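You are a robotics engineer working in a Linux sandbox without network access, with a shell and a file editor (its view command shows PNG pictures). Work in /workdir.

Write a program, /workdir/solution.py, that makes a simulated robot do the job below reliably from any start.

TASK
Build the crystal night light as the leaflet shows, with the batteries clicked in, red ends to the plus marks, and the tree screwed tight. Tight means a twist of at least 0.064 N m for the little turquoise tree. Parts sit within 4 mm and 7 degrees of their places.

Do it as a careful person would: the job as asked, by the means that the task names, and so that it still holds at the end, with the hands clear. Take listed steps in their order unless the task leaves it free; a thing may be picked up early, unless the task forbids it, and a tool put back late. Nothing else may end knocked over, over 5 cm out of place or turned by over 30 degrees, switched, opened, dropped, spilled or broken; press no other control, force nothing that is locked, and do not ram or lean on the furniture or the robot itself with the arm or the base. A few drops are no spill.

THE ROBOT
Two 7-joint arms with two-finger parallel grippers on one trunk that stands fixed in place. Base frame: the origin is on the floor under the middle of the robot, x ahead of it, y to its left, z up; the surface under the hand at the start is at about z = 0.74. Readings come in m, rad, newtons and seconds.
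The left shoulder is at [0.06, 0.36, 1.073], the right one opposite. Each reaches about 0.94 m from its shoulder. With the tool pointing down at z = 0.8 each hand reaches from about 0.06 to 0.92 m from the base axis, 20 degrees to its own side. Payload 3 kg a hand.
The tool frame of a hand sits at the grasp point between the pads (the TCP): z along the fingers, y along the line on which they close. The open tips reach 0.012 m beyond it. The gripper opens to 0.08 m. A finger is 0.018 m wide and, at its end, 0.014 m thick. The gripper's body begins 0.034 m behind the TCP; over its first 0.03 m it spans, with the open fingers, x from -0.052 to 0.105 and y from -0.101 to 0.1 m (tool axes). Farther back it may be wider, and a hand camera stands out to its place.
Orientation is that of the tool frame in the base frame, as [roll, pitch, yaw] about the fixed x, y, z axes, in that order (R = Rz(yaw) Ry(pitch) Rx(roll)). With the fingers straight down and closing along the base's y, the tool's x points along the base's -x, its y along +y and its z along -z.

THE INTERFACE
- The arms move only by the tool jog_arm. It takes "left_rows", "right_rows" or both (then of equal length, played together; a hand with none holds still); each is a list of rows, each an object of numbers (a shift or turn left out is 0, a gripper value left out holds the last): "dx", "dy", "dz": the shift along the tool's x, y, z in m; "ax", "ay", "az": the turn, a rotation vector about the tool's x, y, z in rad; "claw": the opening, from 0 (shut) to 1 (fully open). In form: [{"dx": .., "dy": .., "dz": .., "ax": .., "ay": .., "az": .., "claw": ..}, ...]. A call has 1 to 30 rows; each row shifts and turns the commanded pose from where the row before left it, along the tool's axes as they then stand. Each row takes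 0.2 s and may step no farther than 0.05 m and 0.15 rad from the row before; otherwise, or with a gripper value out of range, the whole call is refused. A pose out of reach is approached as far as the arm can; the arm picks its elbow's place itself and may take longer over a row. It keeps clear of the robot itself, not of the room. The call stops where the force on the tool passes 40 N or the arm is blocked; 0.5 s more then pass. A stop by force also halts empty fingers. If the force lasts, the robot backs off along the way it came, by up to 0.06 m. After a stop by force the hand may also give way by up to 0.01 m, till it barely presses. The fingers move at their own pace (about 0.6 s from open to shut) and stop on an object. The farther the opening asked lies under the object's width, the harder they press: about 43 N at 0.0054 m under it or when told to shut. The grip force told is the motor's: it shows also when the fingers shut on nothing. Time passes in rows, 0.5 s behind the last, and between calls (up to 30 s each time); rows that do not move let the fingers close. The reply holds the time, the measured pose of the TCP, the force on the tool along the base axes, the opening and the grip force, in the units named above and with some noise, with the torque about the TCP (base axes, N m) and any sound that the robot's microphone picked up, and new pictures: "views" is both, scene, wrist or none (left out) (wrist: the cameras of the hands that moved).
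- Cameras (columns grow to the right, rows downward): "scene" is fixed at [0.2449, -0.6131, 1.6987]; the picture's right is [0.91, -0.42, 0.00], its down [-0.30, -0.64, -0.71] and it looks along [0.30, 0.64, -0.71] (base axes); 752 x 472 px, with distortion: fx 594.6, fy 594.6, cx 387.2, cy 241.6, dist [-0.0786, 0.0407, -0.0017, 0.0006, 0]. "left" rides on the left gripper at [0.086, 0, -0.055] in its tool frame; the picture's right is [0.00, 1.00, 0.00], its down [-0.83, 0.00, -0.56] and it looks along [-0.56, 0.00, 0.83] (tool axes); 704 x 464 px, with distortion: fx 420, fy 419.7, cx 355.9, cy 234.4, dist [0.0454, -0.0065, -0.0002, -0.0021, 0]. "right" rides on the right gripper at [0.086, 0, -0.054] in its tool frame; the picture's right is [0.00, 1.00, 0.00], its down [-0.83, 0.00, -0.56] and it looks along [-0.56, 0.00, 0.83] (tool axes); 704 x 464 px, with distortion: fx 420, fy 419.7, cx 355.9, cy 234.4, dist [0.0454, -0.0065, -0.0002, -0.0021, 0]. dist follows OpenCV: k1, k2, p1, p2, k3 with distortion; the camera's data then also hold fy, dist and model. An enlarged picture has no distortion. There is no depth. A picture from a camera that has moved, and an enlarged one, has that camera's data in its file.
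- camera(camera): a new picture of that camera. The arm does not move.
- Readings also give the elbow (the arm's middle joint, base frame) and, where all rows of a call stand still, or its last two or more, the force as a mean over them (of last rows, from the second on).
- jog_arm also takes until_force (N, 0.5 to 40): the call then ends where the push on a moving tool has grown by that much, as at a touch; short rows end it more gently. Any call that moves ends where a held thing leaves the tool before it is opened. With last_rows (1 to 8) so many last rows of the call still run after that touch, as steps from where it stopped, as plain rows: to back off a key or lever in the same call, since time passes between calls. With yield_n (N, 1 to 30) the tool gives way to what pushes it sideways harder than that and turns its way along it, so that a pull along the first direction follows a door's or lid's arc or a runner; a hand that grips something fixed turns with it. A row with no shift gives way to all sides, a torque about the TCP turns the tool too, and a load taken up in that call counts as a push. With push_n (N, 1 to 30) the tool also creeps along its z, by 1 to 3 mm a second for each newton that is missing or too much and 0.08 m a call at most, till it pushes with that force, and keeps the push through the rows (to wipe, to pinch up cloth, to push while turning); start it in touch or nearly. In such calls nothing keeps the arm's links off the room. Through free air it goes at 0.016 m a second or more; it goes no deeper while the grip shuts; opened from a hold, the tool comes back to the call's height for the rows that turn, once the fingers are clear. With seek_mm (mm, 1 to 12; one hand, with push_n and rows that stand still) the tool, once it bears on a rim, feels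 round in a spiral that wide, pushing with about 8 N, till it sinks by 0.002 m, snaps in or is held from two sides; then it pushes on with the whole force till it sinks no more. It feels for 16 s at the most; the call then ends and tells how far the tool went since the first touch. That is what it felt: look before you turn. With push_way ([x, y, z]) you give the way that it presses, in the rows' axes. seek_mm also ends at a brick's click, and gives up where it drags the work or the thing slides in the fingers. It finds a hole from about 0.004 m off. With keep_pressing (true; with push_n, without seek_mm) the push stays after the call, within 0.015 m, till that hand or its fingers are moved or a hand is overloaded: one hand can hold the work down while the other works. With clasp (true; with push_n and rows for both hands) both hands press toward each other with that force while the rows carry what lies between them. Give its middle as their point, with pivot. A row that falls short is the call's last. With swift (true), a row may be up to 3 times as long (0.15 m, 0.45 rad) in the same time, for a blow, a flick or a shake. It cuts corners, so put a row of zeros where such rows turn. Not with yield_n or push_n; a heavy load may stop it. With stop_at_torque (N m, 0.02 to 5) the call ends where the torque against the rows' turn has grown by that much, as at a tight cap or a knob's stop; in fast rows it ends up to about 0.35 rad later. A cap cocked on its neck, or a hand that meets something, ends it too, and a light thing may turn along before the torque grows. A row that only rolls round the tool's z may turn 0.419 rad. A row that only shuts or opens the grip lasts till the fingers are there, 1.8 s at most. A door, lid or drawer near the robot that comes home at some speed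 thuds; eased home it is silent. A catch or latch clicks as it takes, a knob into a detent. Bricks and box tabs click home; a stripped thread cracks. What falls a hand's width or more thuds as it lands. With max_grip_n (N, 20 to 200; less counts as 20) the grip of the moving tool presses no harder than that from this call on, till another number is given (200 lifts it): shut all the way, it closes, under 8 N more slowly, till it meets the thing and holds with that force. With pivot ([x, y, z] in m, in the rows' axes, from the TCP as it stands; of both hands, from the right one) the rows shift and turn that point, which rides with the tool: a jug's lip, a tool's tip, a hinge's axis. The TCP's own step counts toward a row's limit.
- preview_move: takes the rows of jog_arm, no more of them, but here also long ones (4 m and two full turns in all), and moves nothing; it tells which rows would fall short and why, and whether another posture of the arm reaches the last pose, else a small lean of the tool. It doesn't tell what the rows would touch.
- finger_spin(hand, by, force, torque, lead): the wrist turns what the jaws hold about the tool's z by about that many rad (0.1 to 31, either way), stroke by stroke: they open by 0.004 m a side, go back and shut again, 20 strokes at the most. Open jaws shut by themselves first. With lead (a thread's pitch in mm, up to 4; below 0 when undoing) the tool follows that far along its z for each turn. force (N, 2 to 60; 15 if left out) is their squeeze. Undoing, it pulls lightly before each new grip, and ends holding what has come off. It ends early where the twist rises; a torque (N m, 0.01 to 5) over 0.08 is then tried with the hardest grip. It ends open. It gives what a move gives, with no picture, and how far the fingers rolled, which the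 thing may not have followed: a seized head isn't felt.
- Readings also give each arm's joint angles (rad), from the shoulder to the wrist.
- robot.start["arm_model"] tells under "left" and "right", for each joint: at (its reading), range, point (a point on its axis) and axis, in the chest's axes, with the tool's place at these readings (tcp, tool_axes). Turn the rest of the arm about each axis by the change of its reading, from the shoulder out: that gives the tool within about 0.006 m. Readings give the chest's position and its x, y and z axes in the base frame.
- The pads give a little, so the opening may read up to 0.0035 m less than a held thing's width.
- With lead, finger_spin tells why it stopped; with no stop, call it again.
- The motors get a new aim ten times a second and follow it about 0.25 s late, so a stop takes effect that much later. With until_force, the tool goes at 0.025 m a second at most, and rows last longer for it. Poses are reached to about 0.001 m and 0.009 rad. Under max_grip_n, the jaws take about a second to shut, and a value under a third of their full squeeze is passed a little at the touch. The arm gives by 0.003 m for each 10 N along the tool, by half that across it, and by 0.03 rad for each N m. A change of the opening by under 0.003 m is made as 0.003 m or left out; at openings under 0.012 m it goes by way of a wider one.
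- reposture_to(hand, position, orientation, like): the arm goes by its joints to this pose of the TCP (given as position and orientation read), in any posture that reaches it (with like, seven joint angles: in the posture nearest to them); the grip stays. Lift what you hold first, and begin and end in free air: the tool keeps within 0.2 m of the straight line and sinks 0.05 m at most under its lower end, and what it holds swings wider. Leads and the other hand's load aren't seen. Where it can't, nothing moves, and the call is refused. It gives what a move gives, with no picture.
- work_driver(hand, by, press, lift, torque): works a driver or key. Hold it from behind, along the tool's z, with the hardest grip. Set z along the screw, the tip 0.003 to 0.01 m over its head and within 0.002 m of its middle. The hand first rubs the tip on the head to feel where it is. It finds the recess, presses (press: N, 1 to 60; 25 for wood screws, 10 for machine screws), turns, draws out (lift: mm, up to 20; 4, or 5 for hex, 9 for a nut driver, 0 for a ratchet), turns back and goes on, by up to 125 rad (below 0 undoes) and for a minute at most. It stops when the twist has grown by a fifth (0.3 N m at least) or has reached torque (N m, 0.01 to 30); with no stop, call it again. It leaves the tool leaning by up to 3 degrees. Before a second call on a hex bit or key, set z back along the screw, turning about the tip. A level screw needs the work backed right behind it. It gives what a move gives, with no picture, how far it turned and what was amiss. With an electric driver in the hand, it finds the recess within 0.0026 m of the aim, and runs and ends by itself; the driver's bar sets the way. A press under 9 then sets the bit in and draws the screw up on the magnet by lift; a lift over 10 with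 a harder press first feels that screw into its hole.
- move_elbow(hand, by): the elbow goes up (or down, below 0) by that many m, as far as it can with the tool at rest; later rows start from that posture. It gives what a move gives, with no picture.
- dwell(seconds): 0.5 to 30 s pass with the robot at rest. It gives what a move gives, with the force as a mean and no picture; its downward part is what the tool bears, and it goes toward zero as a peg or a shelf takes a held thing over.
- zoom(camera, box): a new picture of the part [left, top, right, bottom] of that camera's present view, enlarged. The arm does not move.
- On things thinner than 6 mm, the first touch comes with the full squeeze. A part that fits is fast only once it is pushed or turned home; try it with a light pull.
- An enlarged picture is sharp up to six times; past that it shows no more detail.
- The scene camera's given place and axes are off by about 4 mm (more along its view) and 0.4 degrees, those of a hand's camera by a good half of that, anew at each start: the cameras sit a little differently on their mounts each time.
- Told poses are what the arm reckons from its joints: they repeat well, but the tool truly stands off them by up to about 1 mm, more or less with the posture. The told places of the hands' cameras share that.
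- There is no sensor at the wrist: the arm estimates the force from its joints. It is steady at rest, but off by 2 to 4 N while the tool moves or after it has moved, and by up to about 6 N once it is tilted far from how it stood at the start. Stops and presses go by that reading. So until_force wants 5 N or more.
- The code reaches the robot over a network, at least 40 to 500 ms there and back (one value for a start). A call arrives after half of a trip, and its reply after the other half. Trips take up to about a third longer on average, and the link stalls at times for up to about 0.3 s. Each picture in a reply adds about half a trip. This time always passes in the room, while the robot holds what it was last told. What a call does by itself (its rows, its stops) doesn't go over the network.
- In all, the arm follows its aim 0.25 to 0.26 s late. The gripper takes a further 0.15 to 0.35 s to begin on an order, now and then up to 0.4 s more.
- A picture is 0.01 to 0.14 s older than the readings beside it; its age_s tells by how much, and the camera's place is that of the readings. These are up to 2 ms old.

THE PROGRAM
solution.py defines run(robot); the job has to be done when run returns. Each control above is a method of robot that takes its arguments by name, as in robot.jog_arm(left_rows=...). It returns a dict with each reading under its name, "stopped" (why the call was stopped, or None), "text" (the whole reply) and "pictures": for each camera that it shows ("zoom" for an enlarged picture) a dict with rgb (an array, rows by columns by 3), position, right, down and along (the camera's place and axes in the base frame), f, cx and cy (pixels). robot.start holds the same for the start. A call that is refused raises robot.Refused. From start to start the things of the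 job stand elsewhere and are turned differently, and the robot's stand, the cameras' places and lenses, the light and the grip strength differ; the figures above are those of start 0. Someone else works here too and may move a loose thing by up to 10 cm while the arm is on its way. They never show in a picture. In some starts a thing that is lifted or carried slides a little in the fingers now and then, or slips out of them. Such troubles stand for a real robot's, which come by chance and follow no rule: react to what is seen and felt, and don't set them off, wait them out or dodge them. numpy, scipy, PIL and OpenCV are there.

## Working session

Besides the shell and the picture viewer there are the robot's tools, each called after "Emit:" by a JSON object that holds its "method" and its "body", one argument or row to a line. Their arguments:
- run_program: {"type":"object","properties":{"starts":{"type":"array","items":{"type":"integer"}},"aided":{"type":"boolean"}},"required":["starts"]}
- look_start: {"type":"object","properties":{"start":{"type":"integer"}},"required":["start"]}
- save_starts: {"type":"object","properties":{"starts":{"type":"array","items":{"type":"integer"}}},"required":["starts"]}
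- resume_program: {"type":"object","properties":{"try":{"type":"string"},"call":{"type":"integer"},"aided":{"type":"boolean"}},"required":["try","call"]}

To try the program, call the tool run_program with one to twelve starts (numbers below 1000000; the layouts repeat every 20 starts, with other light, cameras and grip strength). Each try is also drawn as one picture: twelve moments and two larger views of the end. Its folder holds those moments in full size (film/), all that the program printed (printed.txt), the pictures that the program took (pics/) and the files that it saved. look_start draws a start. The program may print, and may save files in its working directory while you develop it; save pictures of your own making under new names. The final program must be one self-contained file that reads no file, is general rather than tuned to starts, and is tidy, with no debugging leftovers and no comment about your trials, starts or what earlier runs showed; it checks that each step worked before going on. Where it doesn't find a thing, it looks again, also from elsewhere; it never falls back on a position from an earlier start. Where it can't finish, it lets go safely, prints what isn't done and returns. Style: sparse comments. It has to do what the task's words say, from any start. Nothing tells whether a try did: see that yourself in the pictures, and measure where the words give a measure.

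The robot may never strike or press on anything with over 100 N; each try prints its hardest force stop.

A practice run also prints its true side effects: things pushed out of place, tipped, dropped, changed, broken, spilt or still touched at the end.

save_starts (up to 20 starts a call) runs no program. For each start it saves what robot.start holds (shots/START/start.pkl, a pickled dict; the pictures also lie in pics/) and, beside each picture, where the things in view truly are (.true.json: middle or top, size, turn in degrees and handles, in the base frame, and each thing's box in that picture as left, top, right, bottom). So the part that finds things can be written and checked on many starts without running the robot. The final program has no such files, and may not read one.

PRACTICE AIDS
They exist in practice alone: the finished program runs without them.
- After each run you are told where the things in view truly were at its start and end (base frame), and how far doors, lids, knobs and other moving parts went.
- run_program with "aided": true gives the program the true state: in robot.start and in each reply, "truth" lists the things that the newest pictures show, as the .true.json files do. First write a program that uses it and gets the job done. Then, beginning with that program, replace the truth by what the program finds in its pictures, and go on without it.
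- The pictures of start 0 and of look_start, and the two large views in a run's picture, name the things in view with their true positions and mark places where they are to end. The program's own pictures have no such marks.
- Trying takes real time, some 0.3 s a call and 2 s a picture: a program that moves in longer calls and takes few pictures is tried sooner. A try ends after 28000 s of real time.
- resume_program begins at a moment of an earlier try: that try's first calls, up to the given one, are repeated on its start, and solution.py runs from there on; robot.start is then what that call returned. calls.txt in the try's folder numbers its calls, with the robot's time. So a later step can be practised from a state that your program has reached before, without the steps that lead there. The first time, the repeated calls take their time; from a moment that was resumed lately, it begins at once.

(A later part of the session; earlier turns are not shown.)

View /workdir/runs/025_start27/film.png

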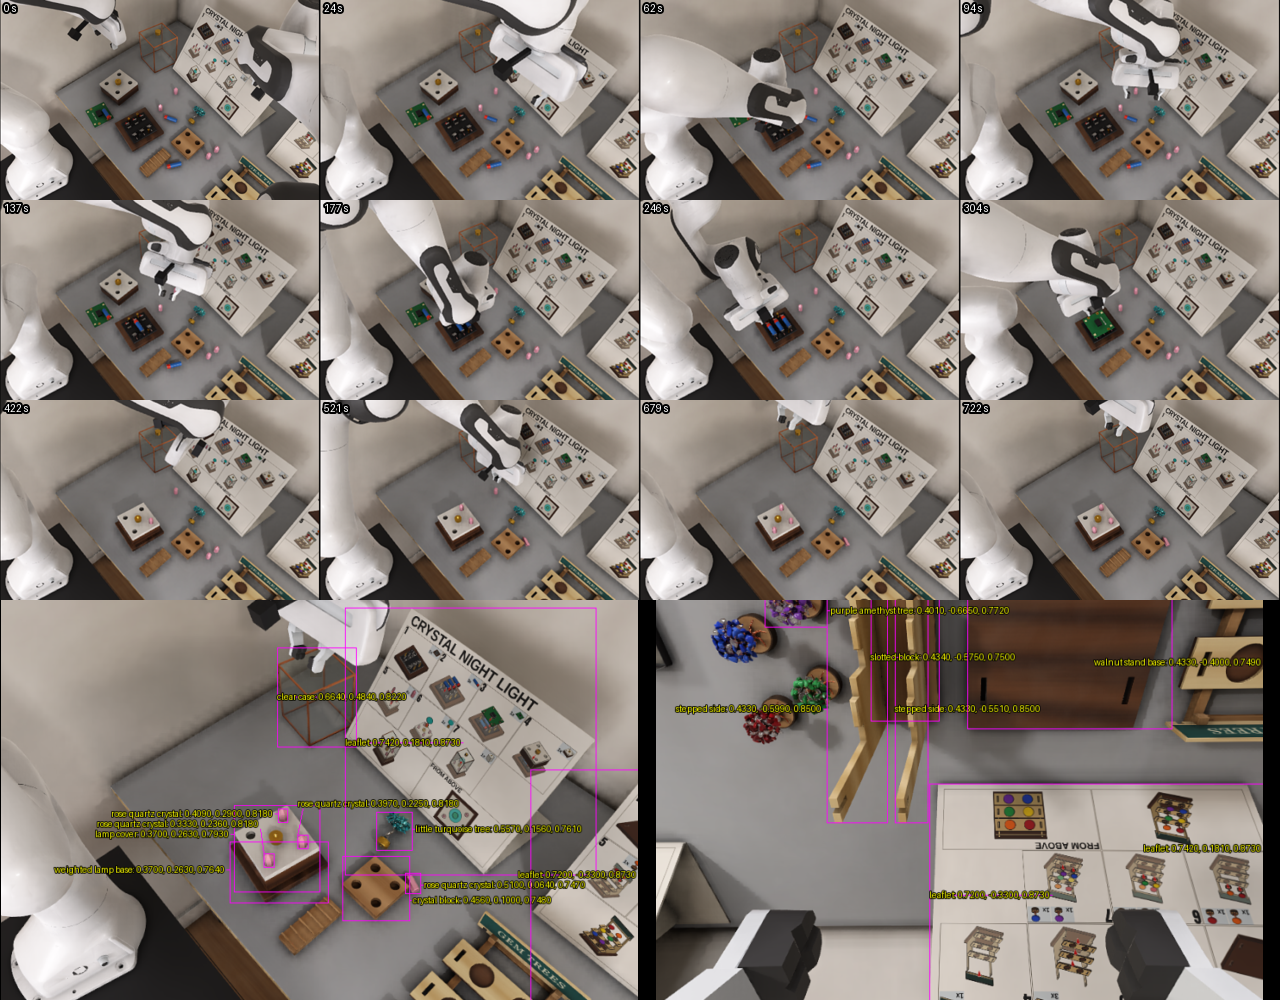

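```bash
cd /workdir && ls && wc -l src/*
```

```text
dev.py
lg.sh
mk.py
mont.py
pics
runs
shots
sm.py
solution.py
src
start0
sub.py
tmp
  136 src/a_geom.py
  221 src/b_vision.py
  175 src/c_parts.py
  214 src/d_arm.py
  242 src/e_scene.py
  182 src/f_plan.py
  522 src/g_build.py
   91 src/w_debug.py
 1783 total
```

```bash
cd /workdir && cat src/a_geom.py src/c_parts.py
```

```text
"""Builds the crystal night light. The left arm does the work; the right one steps in where the left is cramped."""
from collections import namedtuple
from dataclasses import dataclass, replace
from itertools import product

import cv2
import numpy as np
from scipy.ndimage import gaussian_filter1d
from scipy.optimize import least_squares
from scipy.spatial.transform import Rotation

MM = 0.001
DEG = np.pi / 180
X, Y, Z = np.eye(3)


class Trouble(Exception):
    """A step did not work."""


class Misfit(Trouble):
    """The part in the fingers has to be set down and taken anew."""


class Stuck(Trouble):
    """The arm did not get where it was sent."""


# ---------------------------------------------------------------- geometry

def pose(position=(0, 0, 0), axes=None):
    T = np.eye(4)
    T[:3, 3] = position
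    if axes is not None:
        T[:3, :3] = axes
    return T


def shift(x=0.0, y=0.0, z=0.0):
    return pose((x, y, z))


def turn(axis, angle):
    return pose(axes=Rotation.from_rotvec(np.asarray(axis) * angle).as_matrix())


def nudge(step):
    return pose(step[:3], Rotation.from_rotvec(step[3:]).as_matrix())


def rigid(T):
    return nudge(step_of(T))


def step_of(T):
    return np.r_[T[:3, 3], Rotation.from_matrix(T[:3, :3]).as_rotvec()]


def inv(T):
    return pose(-T[:3, :3].T @ T[:3, 3], T[:3, :3].T)


def carry(T, points):
    return np.asarray(points) @ T[:3, :3].T + T[:3, 3]


def unit(v):
    return v / np.linalg.norm(v, axis=-1, keepdims=True)


def flat(position, yaw=0.0):
    return pose(position) @ turn(Z, yaw)


def yaw_of(T):
    return np.arctan2(T[1, 0] - T[0, 1], T[0, 0] + T[1, 1])


def lean_of(T):
    return np.arccos(np.clip(T[2, 2], -1, 1))


def along(position, axis):
    """A pose whose z is the axis and whose y is level."""
    z = unit(np.asarray(axis, float))
    y = unit(np.cross(Z, z)) if abs(z[2]) < 0.9999 else Y
    return pose(position, np.column_stack([np.cross(y, z), y, z]))


def apart(A, B):
    return np.linalg.norm(A[:3, 3] - B[:3, 3])


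def angle_between(A, B):
    return np.linalg.norm(step_of(inv(A) @ B)[3:])


def ring(radius, z, x=0.0, y=0.0, n=32):
    a = np.arange(n) * 2 * np.pi / n
    return np.column_stack([x + radius * np.cos(a), y + radius * np.sin(a), np.full(n, z)]) * MM


def rod(radius, z0, z1, x=0.0, y=0.0, n=32):
    return np.vstack([ring(radius, z0, x, y, n), ring(radius, z1, x, y, n)])


def grid(xs, ys, zs):
    return np.stack(np.meshgrid(xs, ys, zs, indexing='ij'), -1).reshape(-1, 3) * MM


def slab(half_x, half_y, z0, z1, x=0.0, y=0.0):
    return grid((x - half_x, x + half_x), (y - half_y, y + half_y), (z0, z1))


def skin(solid, spacing):
    """Points on the faces of a cuboid."""
    low, high = solid.min(0), solid.max(0)
    points = grid(*[np.linspace(a, b, int(np.ceil((b - a) / spacing)) + 1) / MM for a, b in zip(low, high)])
    return points[(np.isclose(points, low) | np.isclose(points, high)).any(1)]


class Box:
    def __init__(self, solid, T, grow=0.0):
        self.corners = carry(T, solid)
        self.centre, self.axes = self.corners.mean(0), T[:3, :3]
        self.half = np.ptp(solid, axis=0) / 2 + grow

    def gap(self, points):
        d = np.array([np.abs(points @ axis - self.centre @ axis) - half for axis, half in zip(self.axes.T, self.half)])
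        return np.sqrt((np.maximum(d, 0) ** 2).sum(0)) + np.minimum(d.max(0), 0)

    def hides(self, points, eye):
        start, way = (eye - self.centre) @ self.axes, (points - eye) @ self.axes + 1e-12
        a, b = (-self.half - start) / way, (self.half - start) / way
        enter, leave = np.minimum(a, b).max(-1), np.maximum(a, b).min(-1)
        return (enter < leave) & (leave > 0) & (enter < 1)


# ---------------------------------------------------------------- the kit (sizes in mm)

# A place for the fingers: the middle, the lines they may close on, the width there, how far below
# the middle the tips reach, and the cost of choosing it.
Hold = namedtuple('Hold', 'middle lines width reach cost')


@dataclass(eq=False)
class Kind:
    name: str
    shapes: list                    # its outlines in pictures
    solids: list                    # cuboids to keep clear of
    spots: list                     # (colour, points) that tell it apart; the search starts from the first
    pitch: float                    # spacing of that search
    count: int = 1
    rests: tuple = (np.eye(4),)     # how it can lie on a level top
    heights: tuple = (0,)           # how high over the table that top can be
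    yaws: tuple = (0, 90)           # the turns that look different
    twins: tuple = (0,)             # turns about its own z that look nearly alike
    marks: tuple = ()               # spots that tell those turns apart
    holds: tuple = ()
    squeeze: float = 40
    is_round: bool = False

    def __post_init__(self):
        corners = np.vstack(self.solids)
        self.middle = (corners.min(0) + corners.max(0)) / 2
        self.skin = np.vstack([skin(solid, 10 * MM) for solid in self.solids])

    def lookalikes(self, T):
        return [T @ turn(Z, twin * DEG) for twin in (self.twins if lean_of(T) < 0.5 else (0,))]


BAYS = (0, -30, 30)
PINS = ((39, 18), (39, -18), (-39, -18))
SOCKETS = tuple(product((-33, 33), repeat=2))
PLINTH, BOARD_SEAT, BATTERY_SEAT, COVER_TOP, BOSS_TOP, SOCKET_DEPTH = 18, 41.6, 30.9, 49, 61.4, 8
ALL_ROUND = unit(ring(1, 0, n=24)[:12])


def rim(half_x, half_y, z, n=4):
    """Points round a rectangle, beginning at a corner."""
    t = np.linspace(-1, 1, n + 1)
    points = grid(t * half_x, t * half_y, [z])
    return points[(np.abs(grid(t, t, [0])) > 0.99 * MM).any(1)]


def plus_mark(x, y, z):
    arm = np.array([(5.5, 1.25), (1.25, 1.25), (1.25, 5.5)])
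    xy = np.vstack([arm @ np.linalg.matrix_power([[0, 1], [-1, 0]], k) for k in range(4)])
    return np.column_stack([xy + (x, y), np.full(12, z)]) * MM


def make_base():
    shapes = [Shape(slab(65.3, 65.3, 0.7, 16.7), 'wood'),
              Shape(np.vstack([slab(48.2, 48.2, 16.7, 19.5), slab(45.5, 45.5, 19.5, 21.7)]), 'blue')]
    solids = [slab(66, 66, 0, PLINTH), slab(48.5, 48.5, 0, 21.6), slab(4, 4, 0, BOARD_SEAT, -39, 18)]
    for y in BAYS:
        shapes += [Shape(plus_mark(37.4, y + 0.9, 21.7), 'red', loop=True),
                   Shape(slab(4.25, 1, 21.7, 21.7, -37.2, y), 'light')]
        for side in (-1, 1):
            shapes += [Shape(slab(1.45, 5.9, 21.7, 34.7, side * 27.6, y), None, True),
                       Shape(slab(1.45, 5.9, 34.7, 34.8, side * 27.6, y), 'light', True)]
            solids += [slab(3, 10.5, 0, 31, side * 17, y), slab(1.5, 6, 0, 34.7, side * 27.6, y)]
    for x, y in PINS:
        shapes += [Shape(rod(3.95, 21.7, BOARD_SEAT, x, y, 16), 'brass', True),
                   Shape(rod(2, BOARD_SEAT, 48, x, y, 8), None, True)]
        solids += [slab(4, 4, 0, BOARD_SEAT, x, y), slab(2, 2, 0, 48, x, y)]
    shapes.append(Shape(rod(4, 21.7, BOARD_SEAT, -39, 18, 12), None, True))
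    spots = [('walnut', rim(59, 59, PLINTH)), ('black', rim(44, 44, 21.7, 2)), ('red', grid([37.4], BAYS, [21.7]))]
    marks = [('red', np.vstack([ring(1.5, 21.7, 37.4, y + 0.9, 4) for y in BAYS]))]
    return Kind('base', shapes, solids, spots, 6, twins=(0, 90, 180, 270), marks=marks)


def make_battery():
    shapes = [Shape(rod(7.16, -25.2, 12.5), 'blue', True), Shape(rod(7.16, 12.5, 23.5), 'red', True),
              Shape(rod(2.7, 23.5, 25.2, n=8), None, True)]
    spots = [('blue', grid([0], [0, -4, 4], (-6, -22, -14, 6))), ('red', grid([0], [0, -4, 4], (17, 21)))]
    holds = [Hold((0, 0, z), [Y], 14.3, reach, abs(z) / 8 + (6 - reach) / 2)
             for z in (0, -3, 3, -12, 12, -19, 19) for reach in (6, 4, 1.8)]
    holds += [Hold((0, 0, z), [carry(turn(Z, roll * DEG), Y) for roll in (-10, 10)], 14.3, reach, 4 + abs(z) / 8 - reach / 2)
              for z in (0, -3, 3) for reach in (3, 1.8)]
    holds += [Hold((0, y, 0), [Z], 50.4, reach, 1.5 + abs(y) / 5 + (6 - reach) / 3) for y in (0, -5, 5) for reach in (6, 3)]
    return Kind('battery', shapes, [slab(7, 7, -25.2, 25.2)], spots, 3.5, 3, (along((0, 0, 7.16 * MM), X),),
                (0, 6, 12, 18, 24, 30), (0, 360), holds=holds, squeeze=60, is_round=True)


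def make_board():
    shapes = [Shape(slab(44.8, 39.7, 0, 1.9), 'green'), Shape(slab(12.7, 8.5, 1.9, 11.8), 'dark', True)]
    shapes += [Shape(ring(5.2, 1.9, x, y), 'gold') for x, y in PINS]
    shapes += [Shape(slab(3.45, 3.45, 1.9, 3.2, x, y), 'gold', True) for x, y in SOCKETS]
    spots = [('green', np.vstack([rim(41.5, 36.5, 2, 2), grid((-20, 20), (-36, 36), [2]), grid([-39], [18], [2])])),
             ('black', slab(7, 4, 12, 12)), ('brass', np.vstack([ring(3.8, 2, x, y, 2) for x, y in PINS]))]
    holds = [Hold((0, 0, 7), [Y], 17, 3.8, 0), Hold((0, 0, 7), [X], 25.4, 3.8, 0.2)]
    marks = [('brass', ring(4.1, 1.9, 39, -18, 10)), ('green', ring(3.5, 1.9, -39, 18, 10))]
    return Kind('board', shapes, [slab(45, 40, 0, 1.8), slab(12.7, 8.5, 0, 11.8)], spots, 5,
                heights=(0, 16, 35), yaws=(0, 180), twins=(0, 180), marks=marks, holds=holds)


def make_cover():
    shapes = [Shape(slab(53.9, 53.9, 37.1, COVER_TOP), 'white'), Shape(rod(11.9, COVER_TOP, BOSS_TOP), 'brass', True),
              Shape(rod(3, BOSS_TOP, 70.5, n=8), None, True)]
    shapes += [Shape(ring(8.5, COVER_TOP, x, y), 'dark') for x, y in SOCKETS]
    spots = [('brass', ring(7.5, BOSS_TOP, n=6)), ('white', rim(49, 49, COVER_TOP))]
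    solids = [slab(54, 54, 0, COVER_TOP - 0.2), slab(10, 10, 0, BOSS_TOP - 0.2), slab(2.5, 2.5, 0, 70.5)]
    return Kind('cover', shapes, solids, spots, 4, heights=(0, PLINTH),
                holds=[Hold((0, 0, 55.5), ALL_ROUND, 23.8, 5.3, 0)], squeeze=70)


def make_crystal():
    shapes = [Shape(np.vstack([rod(8, 0.3, 27, n=6), ring(0.5, 37.2, n=6)]), 'pink', True)]
    spots = [('pink', np.vstack([grid([0], [0], (17, 33)), rod(5, 3, 25, n=4)]))]
    lines = unit(ring(1, 0, n=12)[:6])
    holds = [Hold((0, 0, 19.5), lines[1::2], 13.9, 7, 0), Hold((0, 0, 19.5), lines[::2], 16, 6, 1.5),
             Hold((0, 0, 23), lines[1::2], 13.9, 4, 3)]
    lying = shift(z=6.93 * MM) @ turn(X, np.pi / 2)
    return Kind('crystal', shapes, [slab(7.5, 7, 0, 37.5)], spots, 3, 4, (np.eye(4), lying), (0, 17, 63), (0, 360),
                (0, 20, 40), holds=holds)


def make_tree():
    crown = np.vstack([ring(24.5 * np.cos(a), 56.3 + 12 * np.sin(a), n=20) for a in np.linspace(-1.4, 1.4, 7)])
    shapes = [Shape(rod(12.7, 0.4, 11.6), 'brass', True), Shape(crown, 'teal', True),
              Shape(rod(3.5, 12, 46, n=8), None, True)]
    spots = [('teal', np.vstack([ring(0, 56, n=1), ring(17, 56, n=8)])), ('brass', ring(9, 6, n=8))]
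    solids = [slab(11.5, 11.5, 0, 12), slab(4, 4, 0, 50), slab(22, 22, 45, 68)]
    lying = shift(z=12.3 * MM) @ turn(Y, 75.3 * DEG)
    upended = shift(z=68.3 * MM) @ turn(Y, np.pi)
    holds = [Hold((0, 0, 56.3), ALL_ROUND, 50, 14, 0), Hold((0, 0, 6), ALL_ROUND, 25.4, 12, 0)]
    return Kind('tree', shapes, solids, spots, 4, 1, (np.eye(4), lying, upended), (0, 17, 67, 82), (0, 360),
                holds=holds, squeeze=28, is_round=True)


def make_case():
    shapes = [Shape(rod(11.6, 150.5, 163.5), 'brass', True)]
    for a in (-56.6, 56.6):
        for z in (0, 141.2):
            shapes += [Shape(slab(55, 1.6, z, z + 3.3, 0, a), 'copper', True),
                       Shape(slab(1.6, 55, z, z + 3.3, a, 0), 'copper', True)]
        shapes += [Shape(slab(1.65, 1.65, 0, 144.5, a, b), 'copper', True) for b in (-56.7, 56.7)]
    spots = [('brass', ring(6, 163.5, n=6)), ('copper', np.vstack([rim(56.6, 56.6, 143), rim(56.6, 56.6, 72, 1)]))]
    return Kind('case', shapes, [slab(58.3, 58.3, 0, 144.5), slab(11, 11, 0, 164)], spots, 2.5, heights=(0, PLINTH),
                holds=[Hold((0, 0, 157), ALL_ROUND, 23.2, 10, 0)], squeeze=70)


def make_wood(name, half_x, half_y, height, ribs, yaws):
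    spots = [('wood', rim(half_x - 4, half_y - 4, height)), ('grey', rim(half_x + 13, half_y + 13, 0, 2))]
    return Kind(name, [Shape(slab(half_x, half_y, 0, height), 'wood')], [slab(half_x, half_y, 0, height + ribs)],
                spots, 6, yaws=yaws)


def make_stand():
    shelves = [slab(26, 97, 14, 23, x) for x in (-78, 0, 78)]
    spots = [('pale', np.vstack([rim(21, 92, 23, 2) + (x * MM, 0, 0) for x in (-78, 0, 78)]))]
    return Kind('stand', [Shape(s, 'brass') for s in shelves], [slab(105, 97, 0, 23), slab(4, 97, 0, 64, 147)],
                spots, 7, yaws=(0, 1))


def make_leaflet():
    """A folded card. Its frame leans back with the front, from the middle of the lower edge."""
    leaning = turn(Y, 20 * DEG)
    margin = np.vstack([grid([0], (200, 130, 60, -60, -130, -200), [9]), grid([0], (-202, 202), (50, 100))])
    beside = np.vstack([grid([-10], np.linspace(-200, 200, 6), [0]), grid([-3], (-222, 222), [0])])
    return Kind('leaflet', [Shape(grid([0], (-210, 210), (2, 282)), 'light')], [grid((0, 100), (-211, 211), (-5, 284))],
                [('white', margin), ('grey', carry(inv(leaning), beside))], 12, 2, (leaning,), yaws=(-24, 25))


BASE, BATTERY, BOARD, COVER = make_base(), make_battery(), make_board(), make_cover()
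CRYSTAL, TREE, CASE = make_crystal(), make_tree(), make_case()
LEAFLET, STAND = make_leaflet(), make_stand()
BLOCK, REST = make_wood('block', 42, 42, 17, 0, (0, 90)), make_wood('rest', 55, 20, 12, 4, (0, 180))
SET_COVER = replace(COVER, heights=(PLINTH,))
LAMP = Kind('lamp', [], [slab(54, 54, 0, PLINTH + COVER_TOP), slab(41, 41, 0, 97)], [], 0)
```

```bash
cd /workdir && cat src/b_vision.py src/d_arm.py
```

```text
# ---------------------------------------------------------------- pictures

# Colour mixes that rise where a picture passes into a shape of that colour.
TONES = {
    'light': (0.33, 0.34, 0.33), 'dark': (-0.33, -0.34, -0.33), 'white': (0, 0, 1),
    'blue': (-1, 0, 1), 'red': (1, -0.7, -0.3), 'green': (-0.8, 1, -0.2),
    'pink': (0.8, -1.6, 0.8), 'brass': (0.4, 0.6, -1), 'wood': (1, 0, -1),
    'copper': (1, -0.8, -0.2), 'gold': (1, 0, 0),
}

# Colours by each channel's share of the mean, and that mean against the table's.
COLOURS = {
    'blue': lambda r, g, b, v: (b > 1.3) & (r < 0.85) & (b > g + 0.35) & (v > 0.25),
    'red': lambda r, g, b, v: (r > 1.45) & (g < 0.8) & (v > 0.25),
    'green': lambda r, g, b, v: (g > 1.3) & (b < g - 0.45),
    'teal': lambda r, g, b, v: (r < 0.8) & (g > 1.08) & (np.abs(b - g) < 0.33),
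    'pink': lambda r, g, b, v: (r > 1.08) & (g < 0.93) & (b > g + 0.02) & (v > 0.5),
    'brass': lambda r, g, b, v: (b < 0.58) & (g > 1.02) & (r > 1.25),
    'copper': lambda r, g, b, v: (r > 1.14) & (g < 0.99) & (b < g - 0.04) & (v > 0.5),
    'walnut': lambda r, g, b, v: (r > 1.13) & (g < 1) & (b < g) & (v < 0.7),
    'wood': lambda r, g, b, v: (r > 1.2) & (g > 0.96) & (g < 1.04) & (b < 0.8) & (v > 0.6),
    'pale': lambda r, g, b, v: (r > 1.1) & (g > 1.03) & (b > 0.6) & (b < 0.85) & (v > 0.95),
    'white': lambda r, g, b, v: (np.abs(r - b) < 0.2) & (v > 1.25),
    'grey': lambda r, g, b, v: (np.abs(r - b) < 0.16) & (np.abs(g - 1) < 0.05) & (v > 0.5) & (v < 1.4),
    'black': lambda r, g, b, v: (np.abs(r - b) < 0.3) & (v < 0.55),
}

# A convex shape (or, with loop, an outline in order). Solid ones hide what lies behind them.
Shape = namedtuple('Shape', 'points tone solid loop', defaults=(False, False))
Edges = namedtuple('Edges', 'points normals targets found roughness')


def pick_pixels(image, pixels):
    h, w = image.shape[:2]
    return image[np.int32(np.clip(pixels[..., 1] + 0.5, 0, h - 1)), np.int32(np.clip(pixels[..., 0] + 0.5, 0, w - 1))]


class View:
    """A picture, free of distortion, with its camera's place and the boxes that ride in front of it."""

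    def __init__(self, picture, tool, mount, blockers):
        self.tool = tool
        self.T = tool @ mount
        self.f = picture['f']
        self.centre = np.array([picture['cx'], picture['cy']]) - 0.5
        rgb = np.asarray(picture['rgb'], np.float32)
        if picture.get('dist') is not None:
            K = np.array([[self.f, 0, self.centre[0]], [0, self.f, self.centre[1]], [0, 0, 1]])
            lens = K.copy()
            lens[1, 1] = picture.get('fy', self.f)
            maps = cv2.initUndistortRectifyMap(lens, np.asarray(picture['dist'], float), None, K,
                                               rgb.shape[1::-1], cv2.CV_32FC1)
            rgb = cv2.remap(rgb, *maps, cv2.INTER_CUBIC, borderMode=cv2.BORDER_REPLICATE)
        self.rgb = cv2.GaussianBlur(rgb, (0, 0), 0.8)
        self.blockers = blockers
        self.layers = {}
        covered = np.zeros(rgb.shape[:2], np.uint8)
        for box in blockers:
            self.paint(covered, box.corners)
        self.clear = covered == 0

    def balance(self, grey):
        """Scales the channels so that this colour becomes an even 115."""
        self.rgb *= np.float32(115 / grey)
        self.layers.clear()

    def colour(self, name):
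        if 'shares' not in self.layers:
            mean = self.rgb.mean(2) + 1
            self.layers['shares'] = [*np.moveaxis((self.rgb + 1) / mean[..., None], 2, 0), mean / 115]
        if ('colour', name) not in self.layers:
            self.layers['colour', name] = COLOURS[name](*self.layers['shares'])
        return self.layers['colour', name]

    def tone(self, name, distance):
        if name == 'teal':
            size = 2 * int(4 * MM * self.f / distance) + 1
            round_brush = cv2.getStructuringElement(cv2.MORPH_ELLIPSE, (size, size))
            crown = cv2.morphologyEx(np.uint8(self.colour(name)), cv2.MORPH_CLOSE, round_brush)
            return cv2.blur(np.float32(crown) * 15 * size, (size // 2 | 1,) * 2)
        if name not in self.layers:
            self.layers[name] = self.rgb @ np.float32(TONES[name])
        return self.layers[name]

    def depth(self, points):
        return (points - self.T[:3, 3]) @ self.T[:3, 2]

    def project(self, points):
        c = (points - self.T[:3, 3]) @ self.T[:3, :3]
        return self.f * c[..., :2] / np.maximum(c[..., 2:], 0.01) + self.centre

    def on_plane(self, pixels, z):
        d = (pixels - self.centre) / self.f
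        rays = np.column_stack([d, np.ones(len(d))]) @ self.T[:3, :3].T
        return self.T[:3, 3] + rays * (z - self.T[2, 3]) / np.minimum(rays[:, 2:], -0.02)

    def paint(self, mask, points):
        hull = cv2.convexHull(np.int32(self.project(points) + 0.5))
        cv2.fillConvexPoly(mask, hull, 1)
        cv2.polylines(mask, [hull], True, 1, 4)

    def frames(self, pixels):
        return ((pixels > 4) & (pixels < np.array(self.rgb.shape[1::-1]) - 5)).all(-1)

    def sees(self, points, others=()):
        seen = self.frames(self.project(points))
        for box in (*self.blockers, *others):
            seen[seen] = ~box.hides(points[seen], self.T[:3, 3])
        return seen


def outline(view, shape, T):
    """Points along a shape's outline in a view, in the part's frame, and their normals in the picture."""
    pixels = view.project(carry(T, shape.points))
    a = np.arange(len(pixels)) if shape.loop else cv2.convexHull(np.float32(pixels), returnPoints=False).ravel()
    b = np.roll(a, -1)
    sides = pixels[b] - pixels[a]
    lengths = np.linalg.norm(sides, axis=1) + 1e-9
    ends = np.cumsum(lengths)
    n = int(np.clip(ends[-1] / 4, 12, 240))
    s = (np.arange(n) + 0.5) * ends[-1] / n
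    k = np.searchsorted(ends, s)
    t = (1 - (ends[k] - s) / lengths[k])[:, None]
    sense = np.sign(np.sum(pixels[a, 0] * sides[:, 1] - pixels[a, 1] * sides[:, 0])) or 1
    return shape.points[a[k]] * (1 - t) + shape.points[b[k]] * t, sense * sides[k, ::-1] * (1, -1) / lengths[k, None]


def visible_outline(view, model, T, others):
    """The model's outline where nothing hides it: points, normals and tones."""
    ranks = [(not s.solid, np.linalg.norm(carry(T, s.points.mean(0)) - view.T[:3, 3])) for s in model]
    covered = np.zeros(view.rgb.shape[:2], np.uint8)
    pieces = [(np.zeros((0, 3)), np.zeros((0, 2)), np.zeros(0, str))]
    for i in sorted(range(len(model)), key=ranks.__getitem__):
        shape = model[i]
        corners = carry(T, shape.points)
        if view.depth(corners).min() < 0.02:
            continue
        if shape.tone:
            points, normals = outline(view, shape, T)
            free = pick_pixels(covered, view.project(carry(T, points))) == 0
            pieces.append((points[free], normals[free], np.full(free.sum(), shape.tone)))
        if shape.solid:
            view.paint(covered, corners)
    points, normals, tones = map(np.concatenate, zip(*pieces))
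    seen = view.sees(carry(T, points), others)
    return points[seen], normals[seen], tones[seen]


def find_edges(view, model, T, reach, others):
    """Looks, across the model's visible outline, for the colour steps that belong there."""
    points, normals, tones = visible_outline(view, model, T, others)
    pixels = view.project(carry(T, points))
    targets, found = np.sum(pixels * normals, 1), np.zeros(len(points), bool)
    roughness = np.where(tones == 'teal', 3, 1)
    for tone in set(tones):
        own = tones == tone
        distance = np.median(view.depth(carry(T, points[own])))
        span = int(np.clip((reach + (roughness[own][0] - 1) * MM) * view.f / distance, 2, 60))
        offsets = np.arange(-span - 4, span + 5, dtype=np.float32)
        lines = np.float32(pixels[own, None] + offsets[:, None] * normals[own, None])
        profile = cv2.remap(view.tone(tone, distance), lines[..., 0], lines[..., 1], cv2.INTER_LINEAR,
                            borderMode=cv2.BORDER_REPLICATE)
        fall = -gaussian_filter1d(profile, 1.0, order=1)
        k = np.argmax(fall[:, 4:-4] * (1 - 0.5 * (offsets[4:-4] / span) ** 2), 1) + 4
        before, peak, after = (fall[np.arange(len(k)), k + d] for d in (-1, 0, 1))
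        fine = np.clip(0.5 * (after - before) / np.maximum(2 * peak - before - after, 1e-6), -1, 1)
        found[own] = (peak > max(2.0, 0.2 * np.percentile(peak, 75))) & (np.abs(fine) < 1)
        targets[own] += offsets[k] + fine
    return Edges(points, normals, targets, found, roughness)


def misfit(view, edges, T):
    """How far each found edge lies from the model's, in m across the view."""
    world = carry(T, edges.points)
    pixels = np.sum(view.project(world) * edges.normals, 1) - edges.targets
    return pixels * view.depth(world) / view.f / edges.roughness


def agreement(views, model, T, tolerance, others=(), trust=0):
    """The share of the visible outline that is found where it should be; trust, if none is visible."""
    good = []
    for view in views:
        edges = find_edges(view, model, T, 2 * tolerance, others)
        good.append(edges.found & (np.abs(misfit(view, edges, T)) < tolerance))
    good = np.concatenate(good)
    return (good.sum() + 5 * trust) / (len(good) + 5)


def settle(errors, amount, reach):
    """A robust step toward small errors. The amounts are in units of how far each is likely to be off."""
    e = errors(amount)
    if len(e) < 6:
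        return amount
    unity = np.eye(len(amount))
    J = np.column_stack([(errors(amount + d) - e) / 1e-3 for d in unity * 1e-3])
    change = np.zeros(len(amount))
    for scale in reach * np.array([1, 0.6, 0.4, 0.3, 0.25, 0.25, 0.25]):
        weights = (1 + ((e + J @ change) / scale) ** 2) ** -2 / scale ** 2 * min(25 / len(e), 1)
        change = -np.linalg.solve((J.T * weights) @ J + unity, (J.T * weights) @ e + amount)
    return amount + change


def fit(views, model, T, frame, play, reaches, others=()):
    """Moves the model onto its edges. play: how far it is likely off, along and about the frame's axes."""
    def placed(a):
        return frame @ nudge(a * play) @ inv(frame) @ T

    def errors(a):
        return np.concatenate([misfit(view, edges, placed(a))[edges.found] for view, edges in sets])

    amount = np.zeros(6)
    for reach in reaches:
        sets = [(view, find_edges(view, model, placed(amount), reach * MM, others)) for view in views]
        amount = settle(errors, amount, reach * MM)
    return rigid(placed(amount))


def leeway(level, height, tilt, yaw):
    return np.array([level * MM, level * MM, height * MM, tilt * DEG, tilt * DEG, yaw * DEG])

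# ---------------------------------------------------------------- the arms

DOWN = turn(Y, np.pi)
CAMERA = pose((0.086, 0, -0.055)) @ turn(Y, -34.2 * DEG) @ turn(Z, np.pi / 2)
TIP = 12.3 * MM
TWIST = 0.09
PARKED = {'left': (0, -0.45, 0, 1.7, 0, 1.3, 0), 'right': (-0.36, -0.45, 0, 2.4, 0, 1.19, -0.36)}


def finger_solids(width):
    inner = width / 2 / MM
    return [grid(xs, (side * (inner + a), side * (inner + b)), zs) for side in (-1, 1)
            for xs, a, b, zs in (((-9, 9), 0, 14, (-8, TIP / MM)), ((-10, 10), 9, 21, (-17, -8)),
                                 ((-11, 11), 11, 27, (-36, -17)))]


def make_hand():
    """The shut hand as points, the room that each wants, and the side to which each moves on opening."""
    pieces = [(skin(solid, 6 * MM), 0.3, np.sign(solid[0, 1] + solid[-1, 1])) for solid in finger_solids(0)]
    pieces += [(grid(range(-9, 10, 3), side * np.linspace(0, 14, 7), [TIP / MM]), 0.3, side) for side in (-1, 1)]
    pieces += [(skin(grid((-21, 21), (-99, 99), (-37, -37)), 9 * MM), 3.5, 0),
               (skin(grid((-23, 23), (-102, 102), (-150, -50)), 25 * MM), 4, 0),
               (skin(grid((-52, -30), (-17, 17), (-83, -46)), 12 * MM), 3, 0),
               (carry(CAMERA, skin(grid((-17, 17), (-12, 12), (-25, 1)), 12 * MM)), 4, 0),
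               (grid([0], [0], range(-245, -130, 27)), 56, 0)]
    table = np.vstack([np.column_stack([p, np.full(len(p), room * MM), np.full(len(p), side)]) for p, room, side in pieces])
    return table[:, :3], table[:, 3], table[:, 4]


HAND, HAND_ROOM, HAND_SIDE = make_hand()


def hand_points(tools, widths):
    local = HAND + np.reshape(widths, (-1, 1, 1)) / 2 * HAND_SIDE[:, None] * Y
    return local @ tools[:, :3, :3].swapaxes(1, 2) + tools[:, None, :3, 3]


def backed(tools, distance):
    """Tool poses drawn back, half way between straight up and along the fingers."""
    tools = np.array(tools)
    tools[..., :3, 3] += distance * unit(Z - tools[..., :3, 2])
    return tools


class Chain:
    """Kinematics of one arm, for many postures at once."""

    def __init__(self, start, hand):
        model = start['arm_model'][hand]
        chest = pose(start['chest position'], np.transpose(start['chest axes']))
        self.rest = np.array(model['at'])
        self.low, self.high = np.transpose(model['range'])
        self.points = carry(chest, model['point'])
        self.axes = unit(np.array(model['axis']) @ chest[:3, :3].T)
        self.tool = chest @ pose(model['tcp'], Rotation.from_matrix(np.transpose(model['tool_axes'])).as_matrix())
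        shoulder, upper, elbow, wrist = self.points[[0, 2, 3, 4]]
        self.sense = -np.sign(self.axes[0, 2])
        hinge, back, side = self.axes[3:6] * [[1], [self.sense], [1]]
        balls = [(3, (shoulder + upper) / 2, 75), (3, upper, 70), (3, elbow + 0.055 * hinge, 75),
                 (3, elbow - 0.055 * hinge, 75), (4, wrist + 0.37 * back, 75), (4, wrist + 0.3 * back, 72),
                 (5, wrist + 0.22 * back, 68), (5, wrist + 0.15 * back - 0.065 * side, 55),
                 (5, wrist + 0.07 * back - 0.085 * side, 52), (5, wrist - 0.075 * side, 66), (5, wrist, 66),
                 (7, carry(self.tool, -0.235 * Z), 56), (7, carry(self.tool, -0.15 * Z), 56)]
        self.ball_links, self.ball_points, radii = map(np.array, zip(*balls))
        self.ball_radii = radii * MM
        self.column = Box(grid((-98, 98), (-85, 85), (-400, 90)), pose(shoulder))

    def links(self, q):
        frames = [np.tile(np.eye(4), (len(q), 1, 1))]
        for point, axis, angle in zip(self.points, self.axes, (q - self.rest).T):
            joint = frames[0].copy()
            joint[:, :3, :3] = Rotation.from_rotvec(angle[:, None] * axis).as_matrix()
            joint[:, :3, 3] = point - joint[:, :3, :3] @ point
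            frames.append(frames[-1] @ joint)
        return np.stack(frames, 1)

    def tools(self, q):
        return self.links(q)[:, 7] @ self.tool

    def balls(self, q):
        links = self.links(q)[:, self.ball_links]
        return np.einsum('nkij,kj->nki', links[..., :3, :3], self.ball_points) + links[..., :3, 3]

    def own_room(self, q):
        """The spare room between forearm and wrist and the arm's own shoulder."""
        balls = self.balls(q)[:, 6:] - self.points[0]
        axis = self.links(q)[:, 1, None, :3, :3] @ self.axes[1]
        cheek = axis * np.clip((balls * axis).sum(-1, keepdims=True), -0.075, 0.075)
        gaps = np.minimum(np.linalg.norm(balls - cheek, axis=-1), np.linalg.norm(balls[..., :2], axis=-1) - 0.04
                          + np.maximum(balls[..., 2], 0))
        return (gaps - self.ball_radii[6:]).min(1) - 0.068

    def solve(self, targets, q, as_jogged=False):
        """Postures near q that reach the targets, and which of them do. A jog does not shun the joints' ends."""
        for _ in range(25):
            links = self.links(q)
            tools = links[:, 7] @ self.tool
            twist = Rotation.from_matrix(targets[:, :3, :3] @ tools[:, :3, :3].swapaxes(1, 2)).as_rotvec()
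            error = np.hstack([targets[:, :3, 3] - tools[:, :3, 3], 0.25 * twist])
            axes = np.einsum('nkij,kj->nki', links[:, :7, :3, :3], self.axes)
            points = np.einsum('nkij,kj->nki', links[:, :7, :3, :3], self.points) + links[:, :7, :3, 3]
            J = np.concatenate([np.cross(axes, tools[:, None, :3, 3] - points), 0.25 * axes], 2)
            ease = 1 if as_jogged else np.clip(np.minimum(q - self.low, self.high - q) / 0.5, 0.15, 1)[..., None] ** 2
            step = (ease * J @ np.linalg.solve(J.swapaxes(1, 2) @ (ease * J) + 1e-4 * np.eye(6), error[..., None]))[..., 0]
            step /= np.maximum(np.abs(step).max(1, keepdims=True) / (0.12 if as_jogged else 0.4), 1)
            q = np.clip(q + step, self.low + 0.06, self.high - 0.06)
        return q, np.linalg.norm(error, axis=1) < 0.5 * MM

    def seeds(self, targets):
        """For each target, postures to start from: the elbow up or swung aside, the wrist either way round."""
        offset = targets[:, :3, 3] - self.points[0]
        bearing = self.sense * np.arctan2(offset[:, 1], offset[:, 0])
        yaw = self.sense * np.arctan2(-targets[:, 0, 1], targets[:, 1, 1])
        q = np.tile([(0, 0.3, 0, 2.0, 0, 1.0, 0), (0.9, 0.5, -0.7, 2.2, 0.4, 1.0, 0), (-0.7, 0.4, 0.6, 2.2, -0.3, 1.0, 0),
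                     (1.4, 0.8, -1.3, 2.2, 0.9, 1.0, -0.4), (0.6, 0.3, -0.4, 2.8, 1.3, 0.2, -1.2),
                     (0.6, 0.3, -0.4, 2.8, 2.3, 0.2, -2.1), (-0.6, 0.3, 0.4, 2.8, -1.3, 0.2, 1.2),
                     (-0.6, 0.3, 0.4, 2.8, -2.3, 0.2, 2.1)], (len(targets), 1, 1))
        q[..., 0] -= bearing[:, None]
        q[..., 6] = (q[..., 6] + (yaw - bearing)[:, None] + 0.8 + np.pi) % (2 * np.pi) - np.pi - 0.8
        return np.clip(q, self.low + 0.1, self.high - 0.1)

    def strain(self, q):
        room = np.minimum(q - self.low, self.high - q) - (0, 0, 0, 0, 0, 0.25, 0)
        lift = self.balls(q)[:, 2:4, 2].mean(1) - self.points[0, 2]
        return 2 * np.exp(-room / 0.15).sum(1) + 2 * np.exp(-(q[:, 3] - 0.45) / 0.2) + 3 * (0.33 - lift)


class Arm:
    """One arm, its gripper and its camera."""

    def __init__(self, robot, hand):
        self.robot, self.hand = robot, hand
        self.chain = Chain(robot.start, hand)
        self.parked = np.array(PARKED[hand], float)
        self.mount, self.calibrated = CAMERA, False
        self.grey = np.full(3, 115.0)
        self.snapped = False
        self.note(robot.start)

    def note(self, reply):
        hand = self.hand
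        self.T = pose(reply[f'{hand}_position'], Rotation.from_euler('xyz', reply[f'{hand}_orientation']).as_matrix())
        self.q = np.array(reply[f'{hand}_joint angles'])
        self.width = reply[f'{hand}_width']
        self.stopped = reply.get('stopped')
        self.snapped |= 'snap' in str(reply.get('heard'))
        return reply

    def parked_boxes(self):
        chain, q = self.chain, self.parked[None]
        balls = [Box(slab(r, r, -r, r), pose(ball)) for ball, r in zip(chain.balls(q)[0], chain.ball_radii / MM)]
        return [chain.column, Box(grid((-55, 105), (-105, 105), (-150, 15)), chain.tools(q)[0]), *balls]

    def jog(self, rows, **options):
        return self.note(self.robot.jog_arm(**{f'{self.hand}_rows': rows}, **options))

    def glide(self, goal, stride=15 * MM, **options):
        """A straight move in rows of about this stride. Tells whether it went all the way."""
        step = step_of(inv(self.T) @ goal)
        n = int(np.clip(np.ceil(max(np.linalg.norm(step[:3]) / stride, np.linalg.norm(step[3:]) / 0.1)), 1, 30))
        stations = [nudge(step * k / n) for k in range(n + 1)]
        self.jog([dict(zip(('dx', 'dy', 'dz', 'ax', 'ay', 'az'), step_of(inv(a) @ b).tolist()))
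                  for a, b in zip(stations, stations[1:])], **options)
        return not self.stopped

    def reach(self, goal, tolerance=1.2 * MM, **options):
        for _ in range(3):
            if apart(self.T, goal) < tolerance and angle_between(self.T, goal) < 7 * tolerance:
                return
            if not self.glide(goal, **options):
                raise Stuck(f'the hand was stopped: {self.stopped}')
        if apart(self.T, goal) > 2 * MM + tolerance:
            raise Stuck('the arm fell short')

    def push(self, force, **options):
        """Presses straight down."""
        self.jog([{}] * 12, push_n=force, push_way=(-self.T[2, :3]).tolist(), **options)

    def spin(self, angle):
        """Screws what the fingers hold in or out. Tells how far they rolled."""
        reply = self.robot.finger_spin(hand=self.hand, by=float(angle), force=20.0, torque=TWIST, lead=float(np.sign(angle)))
        return self.note(reply)['fingers rolled']

    def swing(self, q):
        """Goes to a posture by the joints, in legs that are shortened where the arm refuses them."""
        start, done, leg = self.q, 0, 1 / np.ceil(np.abs(q - self.q).max() + 0.01)
        while done < 0.999:
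            stop = start + min(done + leg, 1) * (q - start)
            T = self.chain.tools(stop[None])[0]
            try:
                self.note(self.robot.reposture_to(hand=self.hand, position=T[:3, 3].tolist(), like=stop.tolist(),
                                                  orientation=Rotation.from_matrix(T[:3, :3]).as_euler('xyz').tolist()))
            except self.robot.Refused as refusal:
                if leg * np.abs(q - start).max() < 0.2:
                    raise Stuck(f'the arm refused a move: {refusal}') from refusal
                leg /= 2
                continue
            if self.stopped:
                raise Stuck(f'the arm was stopped: {self.stopped}')
            done += leg

    def open(self, width):
        self.jog([{'claw': float(np.clip(width / 0.08, 0, 1))}, {}])

    def shut(self, squeeze):
        self.jog([{'claw': 0.0}, {}, {}], max_grip_n=squeeze)

    def look(self, blockers=()):
        picture = self.jog([{}], views='wrist')['pictures'][self.hand]
        fingers = [Box(solid, self.T, 2 * MM) for solid in finger_solids(self.width)]
        view = View(picture, self.T, self.mount, [*fingers, *blockers])
        view.balance(self.grey)
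        return view
```

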